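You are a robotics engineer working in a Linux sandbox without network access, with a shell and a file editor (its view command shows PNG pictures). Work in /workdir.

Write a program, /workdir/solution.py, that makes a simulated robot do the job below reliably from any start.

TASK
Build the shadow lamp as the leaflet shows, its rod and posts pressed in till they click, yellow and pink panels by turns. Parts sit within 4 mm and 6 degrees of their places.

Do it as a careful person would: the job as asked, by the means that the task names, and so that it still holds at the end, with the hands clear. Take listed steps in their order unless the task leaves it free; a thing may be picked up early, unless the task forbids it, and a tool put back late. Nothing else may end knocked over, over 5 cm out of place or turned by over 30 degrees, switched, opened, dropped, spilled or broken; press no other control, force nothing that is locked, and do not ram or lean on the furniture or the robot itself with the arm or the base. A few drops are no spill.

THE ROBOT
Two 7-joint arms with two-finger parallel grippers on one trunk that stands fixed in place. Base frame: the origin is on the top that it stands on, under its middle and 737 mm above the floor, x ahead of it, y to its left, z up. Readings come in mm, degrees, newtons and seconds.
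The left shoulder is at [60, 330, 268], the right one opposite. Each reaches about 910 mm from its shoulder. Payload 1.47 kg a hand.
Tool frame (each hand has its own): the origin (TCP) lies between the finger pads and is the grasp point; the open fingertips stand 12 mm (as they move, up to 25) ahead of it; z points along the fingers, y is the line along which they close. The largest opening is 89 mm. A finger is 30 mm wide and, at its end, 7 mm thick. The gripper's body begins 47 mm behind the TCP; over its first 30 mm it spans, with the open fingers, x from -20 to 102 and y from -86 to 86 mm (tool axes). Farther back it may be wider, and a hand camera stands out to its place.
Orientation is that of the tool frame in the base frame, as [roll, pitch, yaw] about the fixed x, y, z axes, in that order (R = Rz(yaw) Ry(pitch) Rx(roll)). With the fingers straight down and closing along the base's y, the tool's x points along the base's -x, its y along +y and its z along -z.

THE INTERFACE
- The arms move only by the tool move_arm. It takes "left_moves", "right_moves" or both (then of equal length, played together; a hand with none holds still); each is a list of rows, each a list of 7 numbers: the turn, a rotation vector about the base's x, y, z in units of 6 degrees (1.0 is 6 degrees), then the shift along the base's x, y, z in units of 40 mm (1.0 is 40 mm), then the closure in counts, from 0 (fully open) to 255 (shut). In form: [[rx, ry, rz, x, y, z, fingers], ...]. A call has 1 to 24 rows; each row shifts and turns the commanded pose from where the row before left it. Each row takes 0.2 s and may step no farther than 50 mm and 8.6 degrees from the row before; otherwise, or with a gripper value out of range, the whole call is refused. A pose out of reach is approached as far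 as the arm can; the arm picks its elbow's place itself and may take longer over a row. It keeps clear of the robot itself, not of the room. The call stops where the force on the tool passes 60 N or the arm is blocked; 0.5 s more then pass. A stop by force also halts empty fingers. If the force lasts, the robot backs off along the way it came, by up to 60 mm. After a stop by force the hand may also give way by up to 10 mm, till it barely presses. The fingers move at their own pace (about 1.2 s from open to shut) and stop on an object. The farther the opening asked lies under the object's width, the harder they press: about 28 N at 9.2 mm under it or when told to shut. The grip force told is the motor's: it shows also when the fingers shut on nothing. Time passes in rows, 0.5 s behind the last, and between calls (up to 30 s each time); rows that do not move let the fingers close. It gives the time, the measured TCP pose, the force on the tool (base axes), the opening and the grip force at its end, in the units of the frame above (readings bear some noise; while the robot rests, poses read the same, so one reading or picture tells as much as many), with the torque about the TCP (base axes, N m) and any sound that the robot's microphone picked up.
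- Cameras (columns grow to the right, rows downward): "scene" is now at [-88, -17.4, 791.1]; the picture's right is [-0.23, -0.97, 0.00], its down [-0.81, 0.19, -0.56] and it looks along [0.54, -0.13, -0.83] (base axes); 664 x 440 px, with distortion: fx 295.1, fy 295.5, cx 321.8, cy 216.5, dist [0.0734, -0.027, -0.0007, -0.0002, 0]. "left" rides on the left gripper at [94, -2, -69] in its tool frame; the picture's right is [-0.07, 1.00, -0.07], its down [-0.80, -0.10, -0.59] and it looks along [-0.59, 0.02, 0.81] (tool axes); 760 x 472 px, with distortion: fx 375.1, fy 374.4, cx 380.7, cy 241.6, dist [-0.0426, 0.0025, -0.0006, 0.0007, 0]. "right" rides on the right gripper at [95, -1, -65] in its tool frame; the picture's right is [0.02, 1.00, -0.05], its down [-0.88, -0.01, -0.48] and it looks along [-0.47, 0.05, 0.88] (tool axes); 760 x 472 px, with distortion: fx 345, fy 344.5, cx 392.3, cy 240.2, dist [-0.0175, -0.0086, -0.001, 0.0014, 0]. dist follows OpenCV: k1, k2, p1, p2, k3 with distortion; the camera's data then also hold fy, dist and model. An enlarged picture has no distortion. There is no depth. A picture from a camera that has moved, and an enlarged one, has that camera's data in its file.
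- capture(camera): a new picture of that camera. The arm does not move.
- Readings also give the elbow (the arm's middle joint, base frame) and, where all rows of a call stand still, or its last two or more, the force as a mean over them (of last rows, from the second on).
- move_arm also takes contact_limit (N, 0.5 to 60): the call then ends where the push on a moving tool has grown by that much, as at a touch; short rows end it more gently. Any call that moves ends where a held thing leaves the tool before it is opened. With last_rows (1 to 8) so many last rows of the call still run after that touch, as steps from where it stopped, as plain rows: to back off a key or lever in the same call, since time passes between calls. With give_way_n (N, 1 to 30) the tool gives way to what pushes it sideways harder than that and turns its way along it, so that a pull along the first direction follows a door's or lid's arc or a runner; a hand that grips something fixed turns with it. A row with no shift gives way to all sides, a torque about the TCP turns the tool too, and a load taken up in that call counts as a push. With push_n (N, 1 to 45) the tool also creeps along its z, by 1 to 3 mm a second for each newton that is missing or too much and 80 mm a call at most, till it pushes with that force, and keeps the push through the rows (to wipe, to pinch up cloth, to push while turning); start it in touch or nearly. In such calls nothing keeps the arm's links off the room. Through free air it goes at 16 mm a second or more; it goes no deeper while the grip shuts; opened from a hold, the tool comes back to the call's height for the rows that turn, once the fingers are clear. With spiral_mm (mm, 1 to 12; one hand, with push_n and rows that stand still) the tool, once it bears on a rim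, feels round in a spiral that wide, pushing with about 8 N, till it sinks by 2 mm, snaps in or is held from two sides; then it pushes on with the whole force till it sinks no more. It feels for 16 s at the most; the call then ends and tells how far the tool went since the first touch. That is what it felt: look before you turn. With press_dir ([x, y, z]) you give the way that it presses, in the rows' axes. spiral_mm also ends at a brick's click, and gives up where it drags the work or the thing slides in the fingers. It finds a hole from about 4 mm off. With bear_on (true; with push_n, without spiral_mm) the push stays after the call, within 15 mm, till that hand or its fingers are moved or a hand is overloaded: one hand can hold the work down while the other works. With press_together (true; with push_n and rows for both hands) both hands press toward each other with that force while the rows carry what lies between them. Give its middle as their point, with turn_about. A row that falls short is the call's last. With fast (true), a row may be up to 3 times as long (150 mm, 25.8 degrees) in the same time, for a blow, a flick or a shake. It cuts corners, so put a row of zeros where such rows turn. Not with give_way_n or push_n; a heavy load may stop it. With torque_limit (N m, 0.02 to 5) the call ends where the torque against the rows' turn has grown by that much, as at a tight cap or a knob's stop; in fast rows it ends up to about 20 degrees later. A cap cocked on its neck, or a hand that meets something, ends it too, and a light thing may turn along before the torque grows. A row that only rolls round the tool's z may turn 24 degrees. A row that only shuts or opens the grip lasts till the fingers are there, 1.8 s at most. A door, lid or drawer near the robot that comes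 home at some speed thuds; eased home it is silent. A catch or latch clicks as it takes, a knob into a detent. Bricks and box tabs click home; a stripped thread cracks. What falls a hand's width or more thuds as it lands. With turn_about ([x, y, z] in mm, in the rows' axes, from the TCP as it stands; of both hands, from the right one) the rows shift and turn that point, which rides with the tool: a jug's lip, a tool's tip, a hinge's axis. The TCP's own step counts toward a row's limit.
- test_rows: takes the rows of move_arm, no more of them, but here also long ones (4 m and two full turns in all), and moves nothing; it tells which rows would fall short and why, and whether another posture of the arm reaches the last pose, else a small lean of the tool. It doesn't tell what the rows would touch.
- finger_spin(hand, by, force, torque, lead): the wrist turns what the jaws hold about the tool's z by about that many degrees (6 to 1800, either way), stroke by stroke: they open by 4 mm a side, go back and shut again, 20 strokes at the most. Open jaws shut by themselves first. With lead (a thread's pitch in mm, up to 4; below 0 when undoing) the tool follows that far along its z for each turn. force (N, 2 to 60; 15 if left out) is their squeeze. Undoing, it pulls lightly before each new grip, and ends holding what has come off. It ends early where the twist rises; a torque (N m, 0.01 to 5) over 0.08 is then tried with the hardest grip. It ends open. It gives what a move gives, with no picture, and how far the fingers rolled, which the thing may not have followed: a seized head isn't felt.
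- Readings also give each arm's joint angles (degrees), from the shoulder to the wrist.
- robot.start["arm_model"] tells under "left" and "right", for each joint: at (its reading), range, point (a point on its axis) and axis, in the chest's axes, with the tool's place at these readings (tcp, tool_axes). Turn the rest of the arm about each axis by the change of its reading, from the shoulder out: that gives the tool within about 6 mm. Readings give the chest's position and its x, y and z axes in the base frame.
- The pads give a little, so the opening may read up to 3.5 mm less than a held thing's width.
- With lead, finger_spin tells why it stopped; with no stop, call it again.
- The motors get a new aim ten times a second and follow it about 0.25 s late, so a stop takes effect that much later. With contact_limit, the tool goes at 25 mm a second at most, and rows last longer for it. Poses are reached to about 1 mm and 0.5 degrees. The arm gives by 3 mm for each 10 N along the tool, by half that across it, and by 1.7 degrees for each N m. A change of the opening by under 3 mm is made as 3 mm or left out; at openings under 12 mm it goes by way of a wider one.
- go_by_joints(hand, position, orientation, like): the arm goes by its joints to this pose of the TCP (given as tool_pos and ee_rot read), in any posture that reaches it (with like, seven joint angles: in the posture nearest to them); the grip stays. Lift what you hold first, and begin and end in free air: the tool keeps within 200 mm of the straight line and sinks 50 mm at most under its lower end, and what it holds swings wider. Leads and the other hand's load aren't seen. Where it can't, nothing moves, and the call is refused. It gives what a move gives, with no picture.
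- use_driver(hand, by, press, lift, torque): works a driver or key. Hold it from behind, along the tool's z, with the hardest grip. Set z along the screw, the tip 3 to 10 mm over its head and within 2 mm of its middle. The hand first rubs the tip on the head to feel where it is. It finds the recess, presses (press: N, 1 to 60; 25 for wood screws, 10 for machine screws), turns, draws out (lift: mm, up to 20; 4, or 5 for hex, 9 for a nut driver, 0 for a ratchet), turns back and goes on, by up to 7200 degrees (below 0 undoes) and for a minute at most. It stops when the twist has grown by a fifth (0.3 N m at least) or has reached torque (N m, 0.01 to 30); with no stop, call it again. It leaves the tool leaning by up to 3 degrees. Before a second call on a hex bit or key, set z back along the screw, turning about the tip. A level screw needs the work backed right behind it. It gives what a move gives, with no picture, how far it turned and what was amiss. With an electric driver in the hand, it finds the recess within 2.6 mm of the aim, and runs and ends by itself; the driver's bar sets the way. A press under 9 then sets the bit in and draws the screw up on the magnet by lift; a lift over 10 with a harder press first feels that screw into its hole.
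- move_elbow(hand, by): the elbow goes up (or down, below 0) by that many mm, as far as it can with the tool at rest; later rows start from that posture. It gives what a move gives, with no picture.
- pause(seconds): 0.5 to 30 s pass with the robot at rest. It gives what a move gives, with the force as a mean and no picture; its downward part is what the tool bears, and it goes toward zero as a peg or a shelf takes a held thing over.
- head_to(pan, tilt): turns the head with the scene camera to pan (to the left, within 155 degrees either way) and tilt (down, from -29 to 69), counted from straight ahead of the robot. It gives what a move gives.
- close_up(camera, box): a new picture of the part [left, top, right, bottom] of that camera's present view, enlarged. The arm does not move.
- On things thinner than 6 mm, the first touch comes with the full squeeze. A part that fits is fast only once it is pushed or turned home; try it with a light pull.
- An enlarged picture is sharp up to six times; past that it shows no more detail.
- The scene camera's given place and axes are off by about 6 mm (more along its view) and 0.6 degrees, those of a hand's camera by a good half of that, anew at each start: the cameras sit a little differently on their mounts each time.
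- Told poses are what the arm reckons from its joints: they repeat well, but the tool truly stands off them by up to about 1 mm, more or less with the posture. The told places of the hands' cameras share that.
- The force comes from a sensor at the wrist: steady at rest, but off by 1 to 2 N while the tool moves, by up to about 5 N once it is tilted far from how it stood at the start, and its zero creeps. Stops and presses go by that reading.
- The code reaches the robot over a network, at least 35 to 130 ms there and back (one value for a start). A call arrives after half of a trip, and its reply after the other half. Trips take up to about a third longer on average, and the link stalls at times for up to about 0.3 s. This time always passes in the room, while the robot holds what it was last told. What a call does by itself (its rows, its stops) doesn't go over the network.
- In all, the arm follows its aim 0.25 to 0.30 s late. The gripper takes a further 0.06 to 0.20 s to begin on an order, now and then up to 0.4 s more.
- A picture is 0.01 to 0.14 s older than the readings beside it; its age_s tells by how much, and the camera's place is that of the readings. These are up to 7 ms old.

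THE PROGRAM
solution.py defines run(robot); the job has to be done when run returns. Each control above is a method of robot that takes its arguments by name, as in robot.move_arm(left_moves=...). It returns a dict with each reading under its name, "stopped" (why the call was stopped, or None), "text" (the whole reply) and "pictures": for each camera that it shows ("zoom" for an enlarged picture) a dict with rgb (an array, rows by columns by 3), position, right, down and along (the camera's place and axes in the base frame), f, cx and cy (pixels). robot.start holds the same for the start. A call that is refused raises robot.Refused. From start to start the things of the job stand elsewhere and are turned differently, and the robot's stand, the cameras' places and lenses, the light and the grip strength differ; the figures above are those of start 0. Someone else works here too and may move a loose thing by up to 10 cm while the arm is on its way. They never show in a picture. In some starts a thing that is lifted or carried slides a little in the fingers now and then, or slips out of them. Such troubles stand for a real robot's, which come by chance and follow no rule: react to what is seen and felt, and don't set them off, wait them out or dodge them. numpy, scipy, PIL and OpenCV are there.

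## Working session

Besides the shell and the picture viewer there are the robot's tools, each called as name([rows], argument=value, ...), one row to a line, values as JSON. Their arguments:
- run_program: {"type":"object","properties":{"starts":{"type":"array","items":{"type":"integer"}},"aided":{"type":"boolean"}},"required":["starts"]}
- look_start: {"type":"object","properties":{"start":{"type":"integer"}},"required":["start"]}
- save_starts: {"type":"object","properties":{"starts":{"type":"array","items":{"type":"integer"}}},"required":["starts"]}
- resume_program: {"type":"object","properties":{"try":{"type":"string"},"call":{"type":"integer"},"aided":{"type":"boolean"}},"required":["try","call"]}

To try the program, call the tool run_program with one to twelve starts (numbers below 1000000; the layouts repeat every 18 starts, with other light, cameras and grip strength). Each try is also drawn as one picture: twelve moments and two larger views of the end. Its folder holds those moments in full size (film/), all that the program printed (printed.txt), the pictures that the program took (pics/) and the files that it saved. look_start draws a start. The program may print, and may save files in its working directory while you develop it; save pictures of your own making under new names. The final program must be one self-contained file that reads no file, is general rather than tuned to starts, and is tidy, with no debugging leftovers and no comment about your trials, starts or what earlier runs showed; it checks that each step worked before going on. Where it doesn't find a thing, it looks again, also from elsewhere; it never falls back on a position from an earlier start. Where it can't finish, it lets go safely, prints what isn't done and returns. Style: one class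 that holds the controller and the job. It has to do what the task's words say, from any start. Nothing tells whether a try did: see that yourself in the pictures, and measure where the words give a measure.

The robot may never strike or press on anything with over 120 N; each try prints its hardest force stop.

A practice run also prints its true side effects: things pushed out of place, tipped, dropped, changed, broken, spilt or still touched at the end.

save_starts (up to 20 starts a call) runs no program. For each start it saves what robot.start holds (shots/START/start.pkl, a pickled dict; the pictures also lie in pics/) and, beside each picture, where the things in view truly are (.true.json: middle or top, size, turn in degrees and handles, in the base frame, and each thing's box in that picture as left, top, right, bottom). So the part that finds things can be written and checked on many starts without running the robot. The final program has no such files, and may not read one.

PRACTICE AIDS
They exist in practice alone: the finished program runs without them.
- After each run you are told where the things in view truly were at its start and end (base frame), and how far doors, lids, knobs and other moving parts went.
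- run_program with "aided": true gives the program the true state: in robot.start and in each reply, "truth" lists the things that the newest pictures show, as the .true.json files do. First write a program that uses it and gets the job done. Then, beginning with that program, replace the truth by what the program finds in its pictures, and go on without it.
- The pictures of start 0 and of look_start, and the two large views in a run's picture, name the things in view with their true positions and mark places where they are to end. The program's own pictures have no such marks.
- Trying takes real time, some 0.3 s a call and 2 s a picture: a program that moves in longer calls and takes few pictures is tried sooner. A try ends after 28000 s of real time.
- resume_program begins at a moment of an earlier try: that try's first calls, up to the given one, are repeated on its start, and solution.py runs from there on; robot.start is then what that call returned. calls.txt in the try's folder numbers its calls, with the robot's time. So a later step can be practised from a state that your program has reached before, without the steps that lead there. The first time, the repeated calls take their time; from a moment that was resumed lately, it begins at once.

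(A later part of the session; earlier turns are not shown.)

```bash
cd /workdir && ls && ls src tmp && wc -l src/* && cat tmp/mk.sh && cat src/a_geo.py src/b_shapes.py
```

```text
__pycache__
bak
pics
runs
shots
solution.py
src
start0
tmp
src:
a_geo.py
b_shapes.py
c_vision.py
d_robot.py
m_control.py
n_survey.py
p_job.py

tmp:
a.png
all.py
b.png
board.py
c.png
cal.py
collect.py
crop.py
dev.py
dev_collect.py
devlib.py
ed.py
geo.py
handview.py
lay.py
lib.py
m0.png
m1.png
m2.png
meas.py
meas1.py
meas2.py
meas3.py
meas4.py
meas5.py
mk.sh
mont.py
o1.txt
pics.py
q0.pkl
q1.pkl
ratio.py
sheet.py
slid.py
t1.py
t10.py
t11.py
t2.py
t3.py
t4.py
t5.py
t6.py
t7.py
t8.py
t9.py
tilts.py
tri.py
v3.pkl
v4.pkl
  152 src/a_geo.py
  128 src/b_shapes.py
  424 src/c_vision.py
  110 src/d_robot.py
  231 src/m_control.py
   66 src/n_survey.py
  284 src/p_job.py
 1395 total
#!/bin/bash
# mk.sh            -> dev build ; mk.sh final ; mk.sh RUNDIR CALL -> resume build
cd /workdir
cat src/[a-y]_*.py > solution.py
if [ "$1" != final ]; then cat tmp/dev.py >> solution.py; fi
if [ -n "$2" ]; then python -c "
import base64;print('_CALL=$2;_STATE=',base64.b85encode(open('runs/$1/state$2.pkl','rb').read()))" >> solution.py; fi
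python -m py_compile solution.py && echo built
"""Builds the shadow lamp: rod, light ring, drum, posts, yellow panels, pink panels, roof.

Lengths are in mm and poses are 4 x 4 matrices in the robot's base frame. A part's own frame has
its origin under its middle and z up, as it stands in the lamp.
"""
import itertools
from types import SimpleNamespace as Record

import cv2
import numpy as np
from scipy.spatial import cKDTree
from scipy.spatial.transform import Rotation

HANDS = ('right', 'left')
ORIGIN = np.zeros(3)
UP = np.array([0.0, 0.0, 1.0])
FINGERS_DOWN = np.diag([1.0, -1.0, -1.0])
FACES = 16
FINGERTIP = 23.6


# ---------------------------------------------------------------- geometry

def rotation(vector):
    return Rotation.from_rotvec(vector, degrees=True).as_matrix()


def turn_vector(matrix):
    return Rotation.from_matrix(matrix).as_rotvec(degrees=True)


def about_z(degrees):
    return rotation(np.multiply.outer(degrees, UP))


def unit(v):
    return v / np.maximum(np.linalg.norm(v, axis=-1, keepdims=True), 1e-12)


def polar(radius, degrees, z=0.0):
    a = np.radians(degrees)
    return np.array([radius * np.cos(a), radius * np.sin(a), z])


def bearing(v):
    return np.degrees(np.arctan2(v[..., 1], v[..., 0]))


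def wrap(degrees, period=360.0):
    return (degrees + period / 2) % period - period / 2


def angle_between(a, b):
    return np.degrees(np.arccos(np.clip((unit(a) * unit(b)).sum(-1), -1, 1)))


def swing(a, b):
    """The shortest turn that takes direction a to direction b, as a rotation vector."""
    return unit(np.cross(a, b)) * angle_between(a, b)


def frame(turn=np.eye(3), place=ORIGIN):
    turn, place = np.asarray(turn), np.asarray(place)
    pose = np.zeros(np.broadcast_shapes(turn.shape[:-2], place.shape[:-1]) + (4, 4))
    pose[..., :3, :3], pose[..., :3, 3], pose[..., 3, 3] = turn, place, 1
    return pose


def inverse(pose):
    return np.linalg.inv(pose)


def apply(pose, points):
    points = np.asarray(points, float)
    if points.ndim == 1:
        return pose[..., :3, :3] @ points + pose[..., :3, 3]
    return points @ np.swapaxes(pose[..., :3, :3], -1, -2) + pose[..., None, :3, 3]


def shifted(pose, by):
    return frame(place=by) @ pose


def raised(pose, by):
    return shifted(pose, UP * by)


def at_least(pose, height):
    return raised(pose, max(0.0, height - pose[2, 3]))


def twist(x):
    """The pose of a turn (degrees, the first three numbers) and a shift (the last three)."""
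    x = np.asarray(x, float)
    return frame(rotation(x[..., :3]), x[..., 3:])


def tool_turn(yaw, tilt=0.0):
    """Fingers down with the camera toward yaw, then swung toward the camera's side by tilt."""
    return about_z(yaw) @ rotation(np.multiply.outer(tilt, [0, -1.0, 0])) @ FINGERS_DOWN


def combinations(*values):
    return [v.ravel() for v in np.meshgrid(*[np.asarray(v, float) for v in values], indexing='ij')]


def segment(a, b, n):
    """Points and tangents along a straight edge."""
    a, b = np.asarray(a, float), np.asarray(b, float)
    t = (np.arange(n)[:, None] + 0.5) / n
    return np.hstack([a + t * (b - a), np.tile(unit(b - a), (n, 1))])


def circle(centre, radius, n, turn=np.eye(3)):
    """Points and tangents along a round edge, level unless it is turned."""
    a = np.arange(n) * 2 * np.pi / n
    c, s, o = np.cos(a), np.sin(a), np.zeros(n)
    return np.hstack([centre + radius * np.c_[c, s, o] @ turn.T, np.c_[-s, c, o] @ turn.T])


def cone(centre, r0, z0, r1, z1, sides=FACES):
    """An upright frustum as half spaces: rows of normal and offset."""
    a = (np.arange(FACES) % sides + 0.5) * 2 * np.pi / sides
    k = np.cos(np.pi / sides)
    out = np.c_[np.cos(a), np.sin(a), np.zeros(FACES)]
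    normals = unit(out * (z1 - z0) + UP * k * (r0 - r1))
    offsets = (normals * (centre + out * k * r0 + UP * z0)).sum(1)
    return np.vstack([np.c_[normals, offsets], [0, 0, 1, z1], [0, 0, -1, -z0]])


def block(centre, half, turn=np.eye(3)):
    """A box as half spaces, with as many rows as a frustum has."""
    normals = np.vstack([turn.T, -turn.T])
    return np.c_[normals, normals @ centre + np.tile(half, 2)][np.arange(FACES + 2) % 6]


def solids_at(pose, solids):
    normals = solids[..., :3] @ pose[:3, :3].T
    return np.dstack([normals, solids[..., 3] + normals @ pose[:3, 3]])


def hidden(points, eye, solids, skin=0.25):
    """Which of the points the solids hide from the eye."""
    rays, covered = np.float32(points - eye).T, np.zeros(len(points), bool)
    for solid in solids:
        room = np.float32(solid[:, 3] - skin - solid[:, :3] @ eye)
        closing = np.float32(solid[:, :3]) @ rays / np.copysign(np.abs(room) + 1e-6, room)[:, None]
        enter, leave = closing[room < 0].min(0, initial=np.inf), closing[room >= 0].max(0, initial=1)
        covered |= enter > leave
    return covered


# ---------------------------------------------------------------- the parts' shapes

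COLUMNS = dict(edges=6, prints=6, rounds=5, balls=4)


def merged(*shapes, **more):
    """One shape of several: sharp edges, printed edges, round walls, solids and covering balls."""
    pieces = [vars(s) for s in shapes] + [more]
    shape = Record(**{key: np.vstack([np.reshape(p.get(key, ()), (-1, width)) for p in pieces])
                      for key, width in COLUMNS.items()})
    shape.solids = np.vstack([np.reshape(p.get('solids', ()), (-1, FACES + 2, 4)) for p in pieces])
    return shape


def scaled(shape, s):
    return Record(edges=shape.edges * [s, s, s, 1, 1, 1], prints=shape.prints * [s, s, s, 1, 1, 1],
                  rounds=shape.rounds * [s, s, s, s, 1], solids=shape.solids * [1, 1, 1, s],
                  balls=shape.balls * s)


def lathe(profile, rims, centre=ORIGIN, n=20):
    """A turned body from its (radius, height) profile; rims lists the corners that show."""
    rounds, solids, balls = [], [], []
    for (r0, z0), (r1, z1) in zip(profile, profile[1:]):
        if z1 > z0:
            solids.append(cone(centre, r0, z0, r1, z1))
            for r, _, z in segment([r0, 0, z0], [r1, 0, z1], int((z1 - z0) / 6) + 2)[:, :3]:
                rounds.append([*centre[:2], z, r, (r1 - r0) / (z1 - z0)])
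                if r < 6:
                    balls.append([*centre[:2], z, r])
                else:
                    balls += [[*p[:3], 4] for p in circle(centre + UP * z, r - 3.5, int(r * 0.7))]
    edges = [circle(centre + UP * profile[i][1], profile[i][0], n) for i in rims]
    return merged(edges=edges, rounds=rounds, solids=solids, balls=balls)


def slab(centre, half, turn=np.eye(3), step=7):
    counts = [int(2 * h / step) + 1 for h in half]
    cells = np.transpose(combinations(*[(np.arange(n) + 0.5) / n * 2 - 1 for n in counts]))
    radius = np.linalg.norm(np.divide(half, counts)) * 0.9
    return merged(solids=block(np.asarray(centre, float), half, turn),
                  balls=np.c_[centre + cells * half @ turn.T, np.full(len(cells), radius)])


def socket(centre, outer, mouth, bore):
    wall = lathe([(outer, 9.4), (outer, 21.7)], [], centre)
    return merged(wall, edges=[circle(centre + UP * z, r, 20)
                               for r, z in ((outer, 23.2), (mouth, 23.2), (bore, 21.7))])


def base_shape():
    pieces = [socket(ORIGIN, 8.66, 4.46, 2.96)]
    for a in range(0, 360, 60):
        turn = about_z(a + 30)
        pieces.append(merged(socket(polar(75, a), 9.45, 6.4, 4.88),
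                             edges=segment(polar(92.6, a, 9.4), polar(92.6, a + 60, 9.4), 16)))
        for side in (-1, 1):
            lines = [segment(turn @ [64.95 + side * w, -25, z], turn @ [64.95 + side * w, 25, z], 8)
                     for w, z in ((6.05, 25.1), (2.05, 23.0))]
            pieces.append(merged(slab(turn @ [64.95 + side * 4.05, 0, 11.5], [2, 27, 11.5], turn, 9),
                                 solids=block(turn @ [64.95 + side * 5, 0, 12.5], [1, 27, 12.5], turn),
                                 edges=lines))
    return merged(*pieces, solids=cone(ORIGIN, 92.6, 0, 92.6, 9.4, 6))


def ring_shape():
    return merged(lathe([(20.1, 0), (20.1, 15.4)], [0, 1], n=40), edges=circle(UP * 15.4, 3.55, 20),
                  balls=[[*polar(12.5, a, 18), 3] for a in range(0, 360, 30)])


def drum_shape():
    return merged(lathe([(41.6, 0), (41.6, 68)], [0, 1], n=48),
                  lathe([(8.65, 68), (8.65, 83.4), (6.7, 85.4)], [1]), edges=circle(UP * 68, 40.6, 48))


def panel_shape():
    corners = np.array([[-26.8, 0, 0], [26.8, 0, 0], [26.8, 0, 136.5], [-26.8, 0, 136.5]])
    face, upright = np.array([0, 2.0, 0]), rotation([90, 0, 0])
    edges, prints = [], []
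    for a, b in zip(corners, np.roll(corners, 1, axis=0)):
        edges.append(segment(a - face * 0.7, a + face * 0.7, 5))
        edges += [segment(a + f, b + f, int(np.linalg.norm(b - a) / 7)) for f in (face, -face)]
    for centre in [f + UP * z for f in (face, -face) for z in (36.95, 68.25, 99.55)]:
        prints.append(circle(centre, 4.1, 8, upright))
        for k in range(4):
            petal = circle(centre + upright @ polar(8.2, 90 * k), 5.8, 12, upright)
            prints.append(petal[np.array([-2, 0, 2]) + 3 * k])
    return merged(slab(UP * 68.25, [26.8, 2, 68.25], step=6), edges=np.vstack(edges),
                  prints=np.vstack(prints))


def roof_shape():
    pieces = [lathe([(9.3, 27.6), (10.6, 33.5), (10.6, 49), (5.8, 55.8)], [2, 3])]
    for a in range(0, 360, 60):
        corner, turn = polar(75, a), about_z(a + 30)
        spoke = segment(polar(68, a, 7), polar(10, a, 30), 9)[:, :3]
        lines = [segment(turn @ [x, -27, z], turn @ [x, 27, z], 8)
                 for x in (59.45, 70.45) for z in (0, 7.2)]
        pieces.append(merged(lathe([(10.1, 0), (10.1, 7.2)], [1], corner, 14),
                             edges=circle(corner + UP * 7.2, 3.8, 14), balls=np.c_[spoke, [4] * 9]))
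        pieces.append(merged(slab(turn @ [64.95, 0, 3.6], [5.5, 35, 3.6], turn, 8), edges=lines))
    return merged(*pieces)


def fingers_shape(opening):
    """The outline of the wide open fingers, as their own hand's camera sees it."""
    w = opening / 2 + 0.35
    lines = [([-15.7, w, -8], [-15.7, w, 8]), ([-11, w, 11.8], [11, w, 11.8]),
             ([15, w + 3, 10.5], [15, w + 6, 10.5]), ([15, w + 6.9, -8], [15, w + 6.9, 8])]
    edges = np.vstack([segment(a, b, 12) for a, b in lines])
    return merged(edges=[edges, edges * [1, -1, 1, 1, -1, 1]])


BOARD = np.array([340, 156])
BOARD_THICKNESS = 12
STICKS = ('rod', 'post')
SHAPES = dict(
    base=base_shape(), ring=ring_shape(), drum=drum_shape(), panel=panel_shape(), roof=roof_shape(),
    rod=lathe([(2.85, 0), (2.85, 115.1), (1.0, 120.1)], [0, 2], n=14),
    post=lathe([(4.4, 0), (4.8, 1.5), (4.8, 144), (3.3, 144), (3.3, 152.5), (1.2, 157.5)], [0, 2, 5], n=16),
    holder=merged(lathe([(11.9, 0), (11.9, 29.3)], [1]), edges=circle(UP * 29.3, 4.85, 16)))


# How many there are of each kind, and how much of its outline must show for one to count as found.
KIT = dict(base=(1, 0.42), roof=(1, 0.46), drum=(1, 0.42), ring=(1, 0.32), panel=(6, 0.46), post=(6, 0.32),
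           rod=(1, 0.34), holder=(7, 0.26))
```

```bash
cd /workdir && cat src/c_vision.py
```

```text
# ---------------------------------------------------------------- seeing

CELL = 1.5


def make_view(picture, correction=np.eye(4), solids=merged().solids):
    """A picture with its camera's true pose and the solids (fingers) that stand before it."""
    axes = np.transpose([picture['right'], picture['down'], picture['along']])
    return Record(image=np.asarray(picture['rgb']), blurred={}, solids=solids,
                  pose=frame(axes, picture['position']) @ correction, dist=picture.get('dist'),
                  focal=np.array([picture['f'], picture.get('fy', picture['f'])]),
                  centre=np.array([picture['cx'], picture['cy']]) - 0.5)


def blurred(view, sigma):
    if sigma not in view.blurred:
        view.blurred[sigma] = cv2.GaussianBlur(view.image.astype(np.float32), (0, 0), sigma)
    return view.blurred[sigma]


def project(view, points):
    q = (np.asarray(points, float) - view.pose[:3, 3]) @ view.pose[:3, :3]
    depth = np.maximum(q[..., 2], 1.0)
    x, y = q[..., 0] / depth, q[..., 1] / depth
    if view.dist is not None:
        k1, k2, p1, p2 = view.dist[:4]
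        r2 = np.minimum(x * x + y * y, 2.6)
        g = 1 + k1 * r2 + k2 * r2 * r2 + 2 * np.clip(p1 * y + p2 * x, -0.1, 0.1)
        x, y = x * g + p2 * r2, y * g + p1 * r2
    return np.stack([x, y], -1) * view.focal + view.centre


def in_picture(view, pixels, border=3):
    return ((pixels > border) & (pixels < np.array(view.image.shape[1::-1]) - 1 - border)).all(-1)


def sample(image, pixels):
    flat = pixels.reshape(-1, 2).astype(np.float32)
    padded = np.vstack([flat, np.zeros((-len(flat) % 1024 + 1024, 2), np.float32)])
    out = cv2.remap(image, padded.reshape(-1, 1024, 2), None, cv2.INTER_LINEAR,
                    borderMode=cv2.BORDER_REPLICATE)
    return out.reshape((-1,) + image.shape[2:])[:len(flat)].reshape(pixels.shape[:-1] + image.shape[2:])


def chroma(colours):
    return (colours + 4.0) / (colours + 4.0).sum(-1, keepdims=True)


def outline(shape, eye):
    """Points and tangents of the edges and silhouettes that an eye sees, in the shape's frame."""
    rows = [shape.edges]
    if abs(eye[1]) > 0.12 * np.linalg.norm(eye):
        rows.append(shape.prints)
    centres, radii, slopes = shape.rounds[:, :3], shape.rounds[:, 3], shape.rounds[:, 4]
    e = eye - centres
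    cosine = (radii + slopes * e[:, 2]) / np.maximum(np.hypot(e[:, 0], e[:, 1]), 1e-6)
    for side in (-1, 1):
        a = np.arctan2(e[:, 1], e[:, 0]) + side * np.arccos(np.clip(cosine, -1, 1))
        out = np.c_[np.cos(a), np.sin(a), 0 * a]
        rows.append(np.c_[centres + radii[:, None] * out,
                          unit(slopes[:, None] * out + UP)][np.abs(cosine) < 0.97])
    rows = np.vstack(rows)
    return rows[~hidden(rows[:, :3], eye, shape.solids)]


def in_sight(view, points, others, skin=0.1):
    """Which points the picture shows, with neither fingers nor the other parts before them."""
    eye, pixels = view.pose[:3, 3], project(view, points)
    seen = in_picture(view, pixels) & ~hidden(points, eye, view.solids)
    for other in others:
        spread = project(view, apply(other.pose, other.shape.edges[:, :3]))
        near = seen & ((pixels > spread.min(0) - 15) & (pixels < spread.max(0) + 15)).all(1)
        if near.any():
            seen[near] = ~hidden(points[near], eye, solids_at(other.pose, other.shape.solids), skin)
    return seen


def probe(view, shape, pose, others, reach):
    """The picture's edges to both sides of each outline point: their offsets and their weights."""
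    eye = view.pose[:3, 3]
    rows = outline(shape, apply(inverse(pose), eye))
    rows = rows[in_sight(view, apply(pose, rows[:, :3]), others)]
    if len(rows) < 4:
        return None
    points = apply(pose, rows[:, :3])
    pixels = project(view, points)
    along = unit(project(view, points + 0.1 * rows[:, 3:] @ pose[:3, :3].T) - pixels)
    across = along[:, ::-1] * [-1, 1]
    density = view.focal[0] / ((points - eye) @ view.pose[:3, 2])
    step = np.maximum(0.5, reach * density / 4)
    blur = 0.8 * 2.0 ** np.clip(np.round(np.log2(np.median(step))), 0, 2)
    offsets = step[:, None] * np.arange(-13, 14)
    lines = pixels[:, None] + offsets[..., None] * across[:, None]
    a, b, c = (sample(blurred(view, blur), lines + k * 1.5 * blur * along[:, None]) for k in (-1, 0, 1))
    mean = (a + b + c) / 3
    rise = np.linalg.norm(mean[:, 2:] - mean[:, :-2], axis=2) * blur / (2 * step[:, None])
    before, peak, after = rise[:, :-2], rise[:, 1:-1], rise[:, 2:]
    strength = (peak - np.linalg.norm(c - a, axis=2)[:, 2:-2] / 2 - 0.3).clip(0)
    strength *= (peak >= before) & (peak > after)
    between = np.clip(0.5 * (before - after) / np.minimum(before - 2 * peak + after, -1e-6), -1, 1)
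    slope = ((project(view, points[:, None] + 0.1 * np.eye(3)) - pixels[:, None]) * across[:, None]).sum(2)
    return Record(points=points, view=view, slope=10 * slope / density[:, None], pixels=pixels,
                  offsets=(offsets[:, 2:-2] + between * step[:, None]) / density[:, None],
                  weights=strength / (strength + 5), width=np.maximum(reach, 0.7 / density))


def fit(shape, pose, views, leeway, reaches, others=(), anchor=None, pivot=None):
    """Moves a shape from the expected pose until its outline lies on the pictures' edges.

    leeway tells how far it may be turned and shifted, about the anchor's axes, and how many percent
    larger it may be. With a pivot (in the camera's frame), the camera's turn about it is found too.
    """
    anchor = pose if anchor is None else anchor
    seat = [1e-4] * 6 if pivot is None else [0.25, 0.25, 0.2, 0.15, 0.15, 0.3]
    hinge = frame(place=ORIGIN if pivot is None else pivot)
    apart = np.ptp([view.pose[:3, 3] for view in views], axis=0).max() > 30
    slack = [0.5 if apart else 1e-4] * (3 * len(views))
    prior = np.r_[(list(leeway) + [1e-4])[:7], seat, slack] ** -2.0
    x = np.zeros(len(prior))
    found = Record(pose=pose, support=0.0, count=0, size=1.0, seat=np.eye(4), strain=0.0)
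    for reach in reaches:
        body, probes, blocks = scaled(shape, found.size), [], []
        for i, view in enumerate(views):
            own = slice(13 + 3 * i, 16 + 3 * i)
            camera = view.pose @ found.seat @ frame(place=x[own])
            p = probe(Record(**{**vars(view), 'pose': camera}), body, found.pose, others, reach)
            if p:
                rows = np.zeros((len(p.points), len(x)))
                rows[:, :3] = np.radians(np.cross(p.points - apply(anchor, x[3:6]), p.slope)) @ anchor[:3, :3]
                rows[:, 3:6] = p.slope @ anchor[:3, :3]
                rows[:, 6] = ((p.points - found.pose[:3, 3]) * p.slope).sum(1) / 100
                rows[:, 7:10] = -np.radians(np.cross(p.points - (camera @ hinge)[:3, 3], p.slope)) @ camera[:3, :3]
                rows[:, 10:13] = rows[:, own] = -p.slope @ camera[:3, :3]
                probes.append(p)
                blocks.append(rows)
        if not probes:
            break
        jacobian, start = np.vstack(blocks), x.copy()
        offsets, weights, width = (np.concatenate([getattr(p, key) for p in probes])
                                   for key in ('offsets', 'weights', 'width'))
        for _ in range(6):
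            misses = offsets - (jacobian @ (x - start))[:, None]
            votes = weights * np.exp(-0.5 * (misses / width[:, None]) ** 2) + 1e-12
            total = votes.sum(1)
            trust = total / (total + 0.12)
            weighted = jacobian.T * (trust / width ** 2)
            x = x + np.linalg.solve(weighted @ jacobian + np.diag(prior),
                                    weighted @ ((votes * misses).sum(1) / total) - prior * x)
        found = Record(pose=anchor @ twist(x[:6]) @ inverse(anchor) @ pose, size=1 + x[6] / 100,
                       seat=hinge @ twist(x[7:13]) @ inverse(hinge), count=len(trust),
                       support=trust.sum() / (len(trust) + 4), strain=np.sqrt((prior * x * x)[:6].sum()))
    return found


def fit_in_hand(shape, tool, held, views, others):
    """Fits a part that is in the fingers, where it was or slid down from there."""
    fits = []
    for slide in np.arange(0, 26, 2):
        fits.append(fit(shape, raised(tool @ held, -slide), views, [0.3, 0.7, 0.05, 0.3, 0.4, 0.6 if slide else 0.3],
                        [1.4, 1, 0.7, 0.5, 0.3, 0.2], others, anchor=tool @ frame(place=UP * 12)))
    fits[0].support += 0.01
    return best(fits)


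def edge_field(image):
    """Edge directions as doubled angles, of length one where an edge is clear."""
    gx, gy = (cv2.Sobel(image, -1, dx, 1 - dx, scale=1 / 8) for dx in (1, 0))
    xx, yy, xy = (np.einsum('ijk,ijk->ij', a, b) for a, b in ((gx, gx), (gy, gy), (gx, gy)))
    return np.dstack([yy - xx, -2 * xy]) / (xx + yy + 12)[..., None]


def open_to_view(view, points):
    """Pixels of a grid of points, and which of them lie in the picture and clear of the fingers."""
    pixels, coarse = project(view, points), points[::6, ::6]
    covered = hidden(coarse.reshape(-1, 3), view.pose[:3, 3], view.solids, -2).reshape(coarse.shape[:2])
    return pixels, in_picture(view, pixels) & (cv2.resize(np.float32(covered), points.shape[1::-1]) == 0)


def level_edges(views, grid, height):
    """The edges that the views agree on in a level plane over the grid."""
    total, count = 0.0, 1.0
    for view in views:
        pixels, seen = open_to_view(view, grid + UP * height)
        total = total + edge_field(sample(blurred(view, 0.8), pixels)) * seen[..., None]
        count = count + seen[..., None]
    return np.float32(total / count)


def upright_edges(views, grid, radius, low, high):
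    """How well the views agree on an upright cylinder's two sides at each point of the grid."""
    total, count = 0.0, 1.0
    for view in views:
        field = edge_field(blurred(view, 0.8))
        away = (grid - view.pose[:3, 3]) * [1, 1, 0]
        beside = unit(np.cross(away, UP)) * radius
        seen = np.linalg.norm(away, axis=2) > 50
        seen &= open_to_view(view, grid + UP * low)[1] & open_to_view(view, grid + UP * high)[1]
        sides = []
        for side in (-1, 1):
            foot, top = (project(view, (grid + side * beside + UP * z)[seen]) for z in (low, high))
            dx, dy = unit(top - foot).T
            mean = sum(sample(field, foot + t * (top - foot)) for t in np.linspace(0, 1, 10)) / 10
            sides.append(mean[:, 0] * (dx * dx - dy * dy) + mean[:, 1] * 2 * dx * dy)
        score = np.zeros(seen.shape)
        score[seen] = 0.7 * np.min(sides, axis=0) + 0.3 * np.max(sides, axis=0)
        total, count = total + score, count + seen
    return np.float32(total / count)


def top_view(views, grid):
    """The colours that most views see at the grid's points."""
    layers = []
    for view in views:
        pixels, seen = open_to_view(view, grid)
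        layers.append(np.where(seen[..., None], sample(blurred(view, 0.8), pixels), np.inf))
    layers = np.sort(layers, axis=0)
    middle = np.take_along_axis(layers, np.isfinite(layers).sum(0, keepdims=True) // 2, axis=0)[0]
    return np.float32(np.nan_to_num(middle, posinf=0))


def stamped(score, offsets, weights):
    """The weighted mean of a map over offsets (mm) from each of its cells."""
    cells = np.round(offsets[:, :2] / CELL).astype(int)
    half = np.abs(cells).max()
    kernel = np.zeros((2 * half + 1, 2 * half + 1), np.float32)
    np.add.at(kernel, (half + cells[:, 1], half + cells[:, 0]), np.divide(weights, len(cells)))
    return cv2.filter2D(score, -1, kernel, borderType=cv2.BORDER_CONSTANT)


def matched(field, edges, pose):
    """How well level edges at a pose fit an edge field, when shifted to each of its cells."""
    offsets, angles = apply(pose, edges[:, :3]), 2 * np.radians(bearing(edges[:, 3:] @ pose[:3, :3].T))
    return stamped(field[..., 0], offsets, np.cos(angles)) + stamped(field[..., 1], offsets, np.sin(angles))


def peaks(board, grid, poses, maps, count):
    """Poses at the highest peaks of the maps, of which there is one for each pose on the board."""
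    maps = np.array(maps)
    top = maps.max(0)
    rows, columns = np.nonzero(top >= cv2.dilate(top, np.ones((5, 5))))
    order = np.argsort(-top[rows, columns])[:count]
    return [frame(board[:3, :3], grid[r, c]) @ poses[maps[:, r, c].argmax()]
            for r, c in zip(rows[order], columns[order])]


def standing_guesses(kind, shape, size, views, board, grid):
    """Likely poses of the parts of one kind that stand upright on the board."""
    if kind in STICKS:
        radius, top = (4.8, 140) if kind == 'post' else (2.85, 113)
        return peaks(board, grid, [np.eye(4)], [upright_edges(views, grid, radius * size, 40, top * size)], 26)
    height, symmetry, count = dict(base=(23.2, 60, 2), roof=(7.2, 60, 3), drum=(68, 1, 3), ring=(15.4, 1, 2),
                                   holder=(29.3, 1, 18), panel=(136.5, 180, 24))[kind]
    field = level_edges(views, grid, height * size)
    edges = shape.edges[np.abs(shape.edges[:, 2] - height * size) < 2.5]
    poses = frame(about_z(np.arange(0, symmetry, 3)))
    maps = [matched(field, edges, pose) for pose in poses]
    if kind == 'panel':
        sides = upright_edges(views, grid, 0, 25, 130 * size)
        for score, pose in zip(maps, poses):
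            a, b = (stamped(sides, apply(pose, [[x * size, 0, 0]]), 1) for x in (-26, 26))
            score += np.minimum(a, b) + (a + b) / 2
    return peaks(board, grid, poses, maps, count)


def ring_guesses(level_guesses, colours, board, grid):
    """Poses on the board, on its edge and beside it, at the guesses and at the top view's white spots."""
    white = cv2.blur(colours.min(2), (15, 15))
    around = np.uint8(np.abs(np.hypot(*np.mgrid[-24:25, -24:25]) - 23) < 1)
    spots = peaks(board, grid, [np.eye(4)], [white - cv2.dilate(white, around)], 2)
    leans = [twist([*polar(20, a), 0, 0, -5]) for a in range(0, 360, 90)]
    return [pose @ lean for pose in level_guesses + spots
            for lean in [np.eye(4), frame(place=-BOARD_THICKNESS * UP)] + leans]


def edge_rays(view):
    """The sight rays to both ends of each long straight edge in a picture."""
    detector = cv2.createLineSegmentDetector(cv2.LSD_REFINE_STD, 0.8, 0.8, 1.2)
    found = [detector.detect(np.ascontiguousarray(view.image[..., c]))[0] for c in range(3)]
    ends = np.vstack([f.reshape(-1, 2, 2) for f in found if f is not None] + [30 * np.eye(2)[None]])
    ends = ends[np.linalg.norm(ends[:, 1] - ends[:, 0], axis=1) > 28]
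    ends = ends[distinct(ends.reshape(-1, 4), 5, 400)]
    flat = cv2.undistortPoints((ends.reshape(-1, 1, 2) - view.centre) / view.focal, np.eye(3), np.array(view.dist))
    return unit(np.c_[flat[:, 0], np.ones(len(flat))] @ view.pose[:3, :3].T).reshape(-1, 2, 3)


def distinct(rows, radius, count):
    """The indices of the first rows that lie no nearer than the radius to an earlier one of them."""
    left, kept = np.arange(len(rows)), []
    while len(left) and len(kept) < count:
        kept.append(left[0])
        left = left[np.linalg.norm(rows[left] - rows[left[0]], axis=1) > radius]
    return kept


def agreement(views, points, tangents):
    """How well the views' edges run along each row of points."""
    total, count = 0.0, 1.0
    for view in views:
        if 'edges' not in view.blurred:
            view.blurred['edges'] = edge_field(blurred(view, 0.8))
        pixels = project(view, points)
        dx, dy = np.moveaxis(unit(project(view, points + tangents) - pixels), -1, 0)
        field, seen = sample(view.blurred['edges'], pixels), in_picture(view, pixels)
        total = total + (seen * (field[..., 0] * (dx * dx - dy * dy) + field[..., 1] * 2 * dx * dy)).mean(-1)
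        count = count + seen.mean(-1)
    return total / count


def straight_edges(views, board, known):
    """Both ends of the straight edges over the table that the views agree on and no known ball covers."""
    rays, lines = [edge_rays(view) for view in views], []
    for (first, a), (second, b) in itertools.permutations(zip(views, rays), 2):
        eye, other = first.pose[:3, 3], second.pose[:3, 3]
        normals = unit(np.cross(b[:, 0], b[:, 1]))
        slant = np.einsum('iek,jk->ije', a, normals)
        depth = (normals @ (other - eye))[:, None] / np.copysign(np.abs(slant) + 1e-9, slant)
        i, j = np.nonzero(((np.abs(slant) > 0.2) & (depth > 150) & (depth < 560)).all(2))
        ends = eye + depth[i, j, :, None] * a[i]
        chord = b[j, 1] - b[j, 0]
        along = np.einsum('iek,ik->ie', unit(ends - other) - b[j, :1], chord) / (chord ** 2).sum(1)[:, None]
        lines.append(ends[np.diff(along.clip(0, 1))[:, 0] > 0.6 * np.maximum(1, np.diff(along)[:, 0])])
    lines = np.vstack(lines)
    on_board, length = apply(inverse(board), lines), np.linalg.norm(lines[:, 1] - lines[:, 0], axis=1)
    lines = lines[(np.abs(on_board - UP * 80) < [520, 340, 97]).all((1, 2)) & (length > 35) & (length < 165)]
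    points = lines[:, :1] + np.linspace(0.05, 0.95, 12)[:, None] * np.diff(lines, axis=1)
    distances, nearest = cKDTree(known[:, :3]).query(points, 2)
    new = (distances < known[nearest, 3] + 3).any(2).mean(1) < 0.6
    lines, points = lines[new], points[new]
    lines = lines[np.argsort(-agreement(views, points, unit(np.diff(lines, axis=1))))]
    lines = lines[distinct(np.sort(lines, axis=1).reshape(-1, 6), 8, 900)]
    way = unit(np.diff(lines, axis=1))[:, None]
    points = lines.mean(1)[:, None, None] + np.linspace(-200, 200, 80).reshape(20, 4, 1) * way
    goes_on = agreement(views, points, way)
    goes_on = goes_on > 0.45 * goes_on[:, 9:11].mean(1, keepdims=True)
    length = 20 * (goes_on[:, 10:].cumprod(1) + goes_on[:, 9::-1].cumprod(1)).sum(1)
    return lines[length < 200][:300]


def fallen_guesses(kind, shape, lines, views):
    """Likely poses of a part of this kind whose side is one of the straight edges."""
    rows = outline(shape, np.array([0, 400, 60.0]))
    rows = rows[::1 + len(rows) // 90]
    radius = shape.edges[:, 0].max()
    length = shape.edges[shape.edges[:, 0] > 0.95 * radius, 2].max() if kind != 'rod' else shape.edges[:, 2].max()
    poses, scores = [], []
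    for a, b in lines:
        near = nearest_views(views, (a + b) / 2, 5)
        spare = max(0, length - np.linalg.norm(b - a))
        slides = np.arange(-2, spare + 5, 3) if kind in STICKS else (0, spare)
        rolls, sides = (range(-80, 81, 10), (-1, 1)) if kind == 'panel' else ((0,), (-1, 1))
        roll, side, slide = combinations(rolls, sides, slides)
        tries = []
        for foot, head in [(a, b), (b, a)][:1 if kind == 'panel' else 2]:
            z = unit(head - foot)
            x = unit(np.cross(np.mean([view.pose[:3, 3] for view in near], axis=0) - foot, z))
            tries.append(frame(np.c_[x, np.cross(z, x), z] @ about_z(roll), foot)
                         @ frame(place=np.c_[side * radius, 0 * side, -slide]))
        tries = np.vstack(tries)
        score = agreement(near, apply(tries, rows[:, :3]), rows[:, 3:] @ np.swapaxes(tries[:, :3, :3], 1, 2))
        poses.append(tries[score.argmax()])
        scores.append(score.max())
    poses = np.reshape(poses, (-1, 4, 4))[np.argsort(scores)[::-1]]
    return list(poses[distinct(apply(poses, [ORIGIN, UP * length]).reshape(-1, 6), 9, 30)])


def nearest_views(views, point, count):
    views = [view for view in views if in_picture(view, project(view, point))] or views
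    return sorted(views, key=lambda view: np.linalg.norm(view.pose[:3, 3] - point))[:count]


def pinkness(panel, views, others):
    """Blue's share against green's on a panel's paper."""
    spots = np.transpose(combinations([-19, 19], [-2.2, 2.2], range(30, 125, 10)))
    colours = [sample(view.image, project(view, points[in_sight(view, points, others)]))
               for view in views for points in [apply(panel.pose, spots)]
               if abs(unit(apply(inverse(panel.pose), view.pose[:3, 3]))[1]) > 0.15]
    colours = np.vstack(colours + [[100, 100, 70]]) + 1.0
    return np.median(colours[:, 2] / colours[:, 1])


def own_support(part, views, others):
    """How much of a part's outline shows where no other part can account for the edges."""
    votes = [np.zeros(40)]
    for view in nearest_views(views, part.pose[:3, 3] + UP * 50, 10):
        p = probe(view, part.shape, part.pose, (), 0.6)
        if p:
            alone = in_sight(view, 3 * p.points - 2 * view.pose[:3, 3], others, -1.5)
            votes.append((p.weights * np.exp(-0.5 * (p.offsets / p.width[:, None]) ** 2)).sum(1)[alone])
    votes = np.concatenate(votes)
    return np.mean(votes / (votes + 0.12))


def overlap(a, b):
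    upper = a.shape.balls[a.shape.balls[:, 2] >= np.median(a.shape.balls[:, 2])]
    return load_gap(a.pose[None], upper, balls_at(b.pose, b.shape.balls))[0] < (2 if a.kind in STICKS else -4)


def find_board(view):
    """Where the red base and the wooden board under it roughly are, from the head's picture."""
    cell = 4
    x, y = np.meshgrid(np.arange(0, 1100, cell), np.arange(-700, 700, cell))
    grid = np.dstack([x, y, 0.0 * x + 20])
    hue = chroma(sample(blurred(view, 0.8), project(view, grid)))
    r = np.hypot(*np.mgrid[-30:31, -30:31]) * cell
    disc, band = r < 70, (r > 100) & (r < 120)
    red = cv2.filter2D(np.clip(hue[..., 0] - hue[..., 1], 0.1, 0.35), -1, disc / disc.sum() - band / band.sum())
    row, column = np.unravel_index(red.argmax(), red.shape)
    base = grid[row, column] * [1, 1, 0]
    wood = np.median(hue[np.abs(np.linalg.norm(grid - base, axis=2) - 114) < 12], axis=0)
    wooden = np.float32(np.exp(-0.5 * ((hue - wood) ** 2).sum(2) / 0.04 ** 2))
    boards = []
    for angle in range(0, 180, 2):
        warp = cv2.getRotationMatrix2D((float(column), float(row)), angle, 1)
        warp[:, 2] += [150 - column, 150 - row]
        cover = cv2.blur(cv2.warpAffine(wooden, warp, (300, 300)), tuple(2 * BOARD // cell))[120:180, 120:180]
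        j, i = np.unravel_index(cover.argmax(), cover.shape)
        boards.append((cover.max(), frame(about_z(angle), base) @ frame(place=np.array([i - 30, j - 30, 0]) * cell)))
    return base, max(boards, key=lambda b: b[0])[1]


def best(fits):
    return max(fits, key=lambda found: found.support)
```

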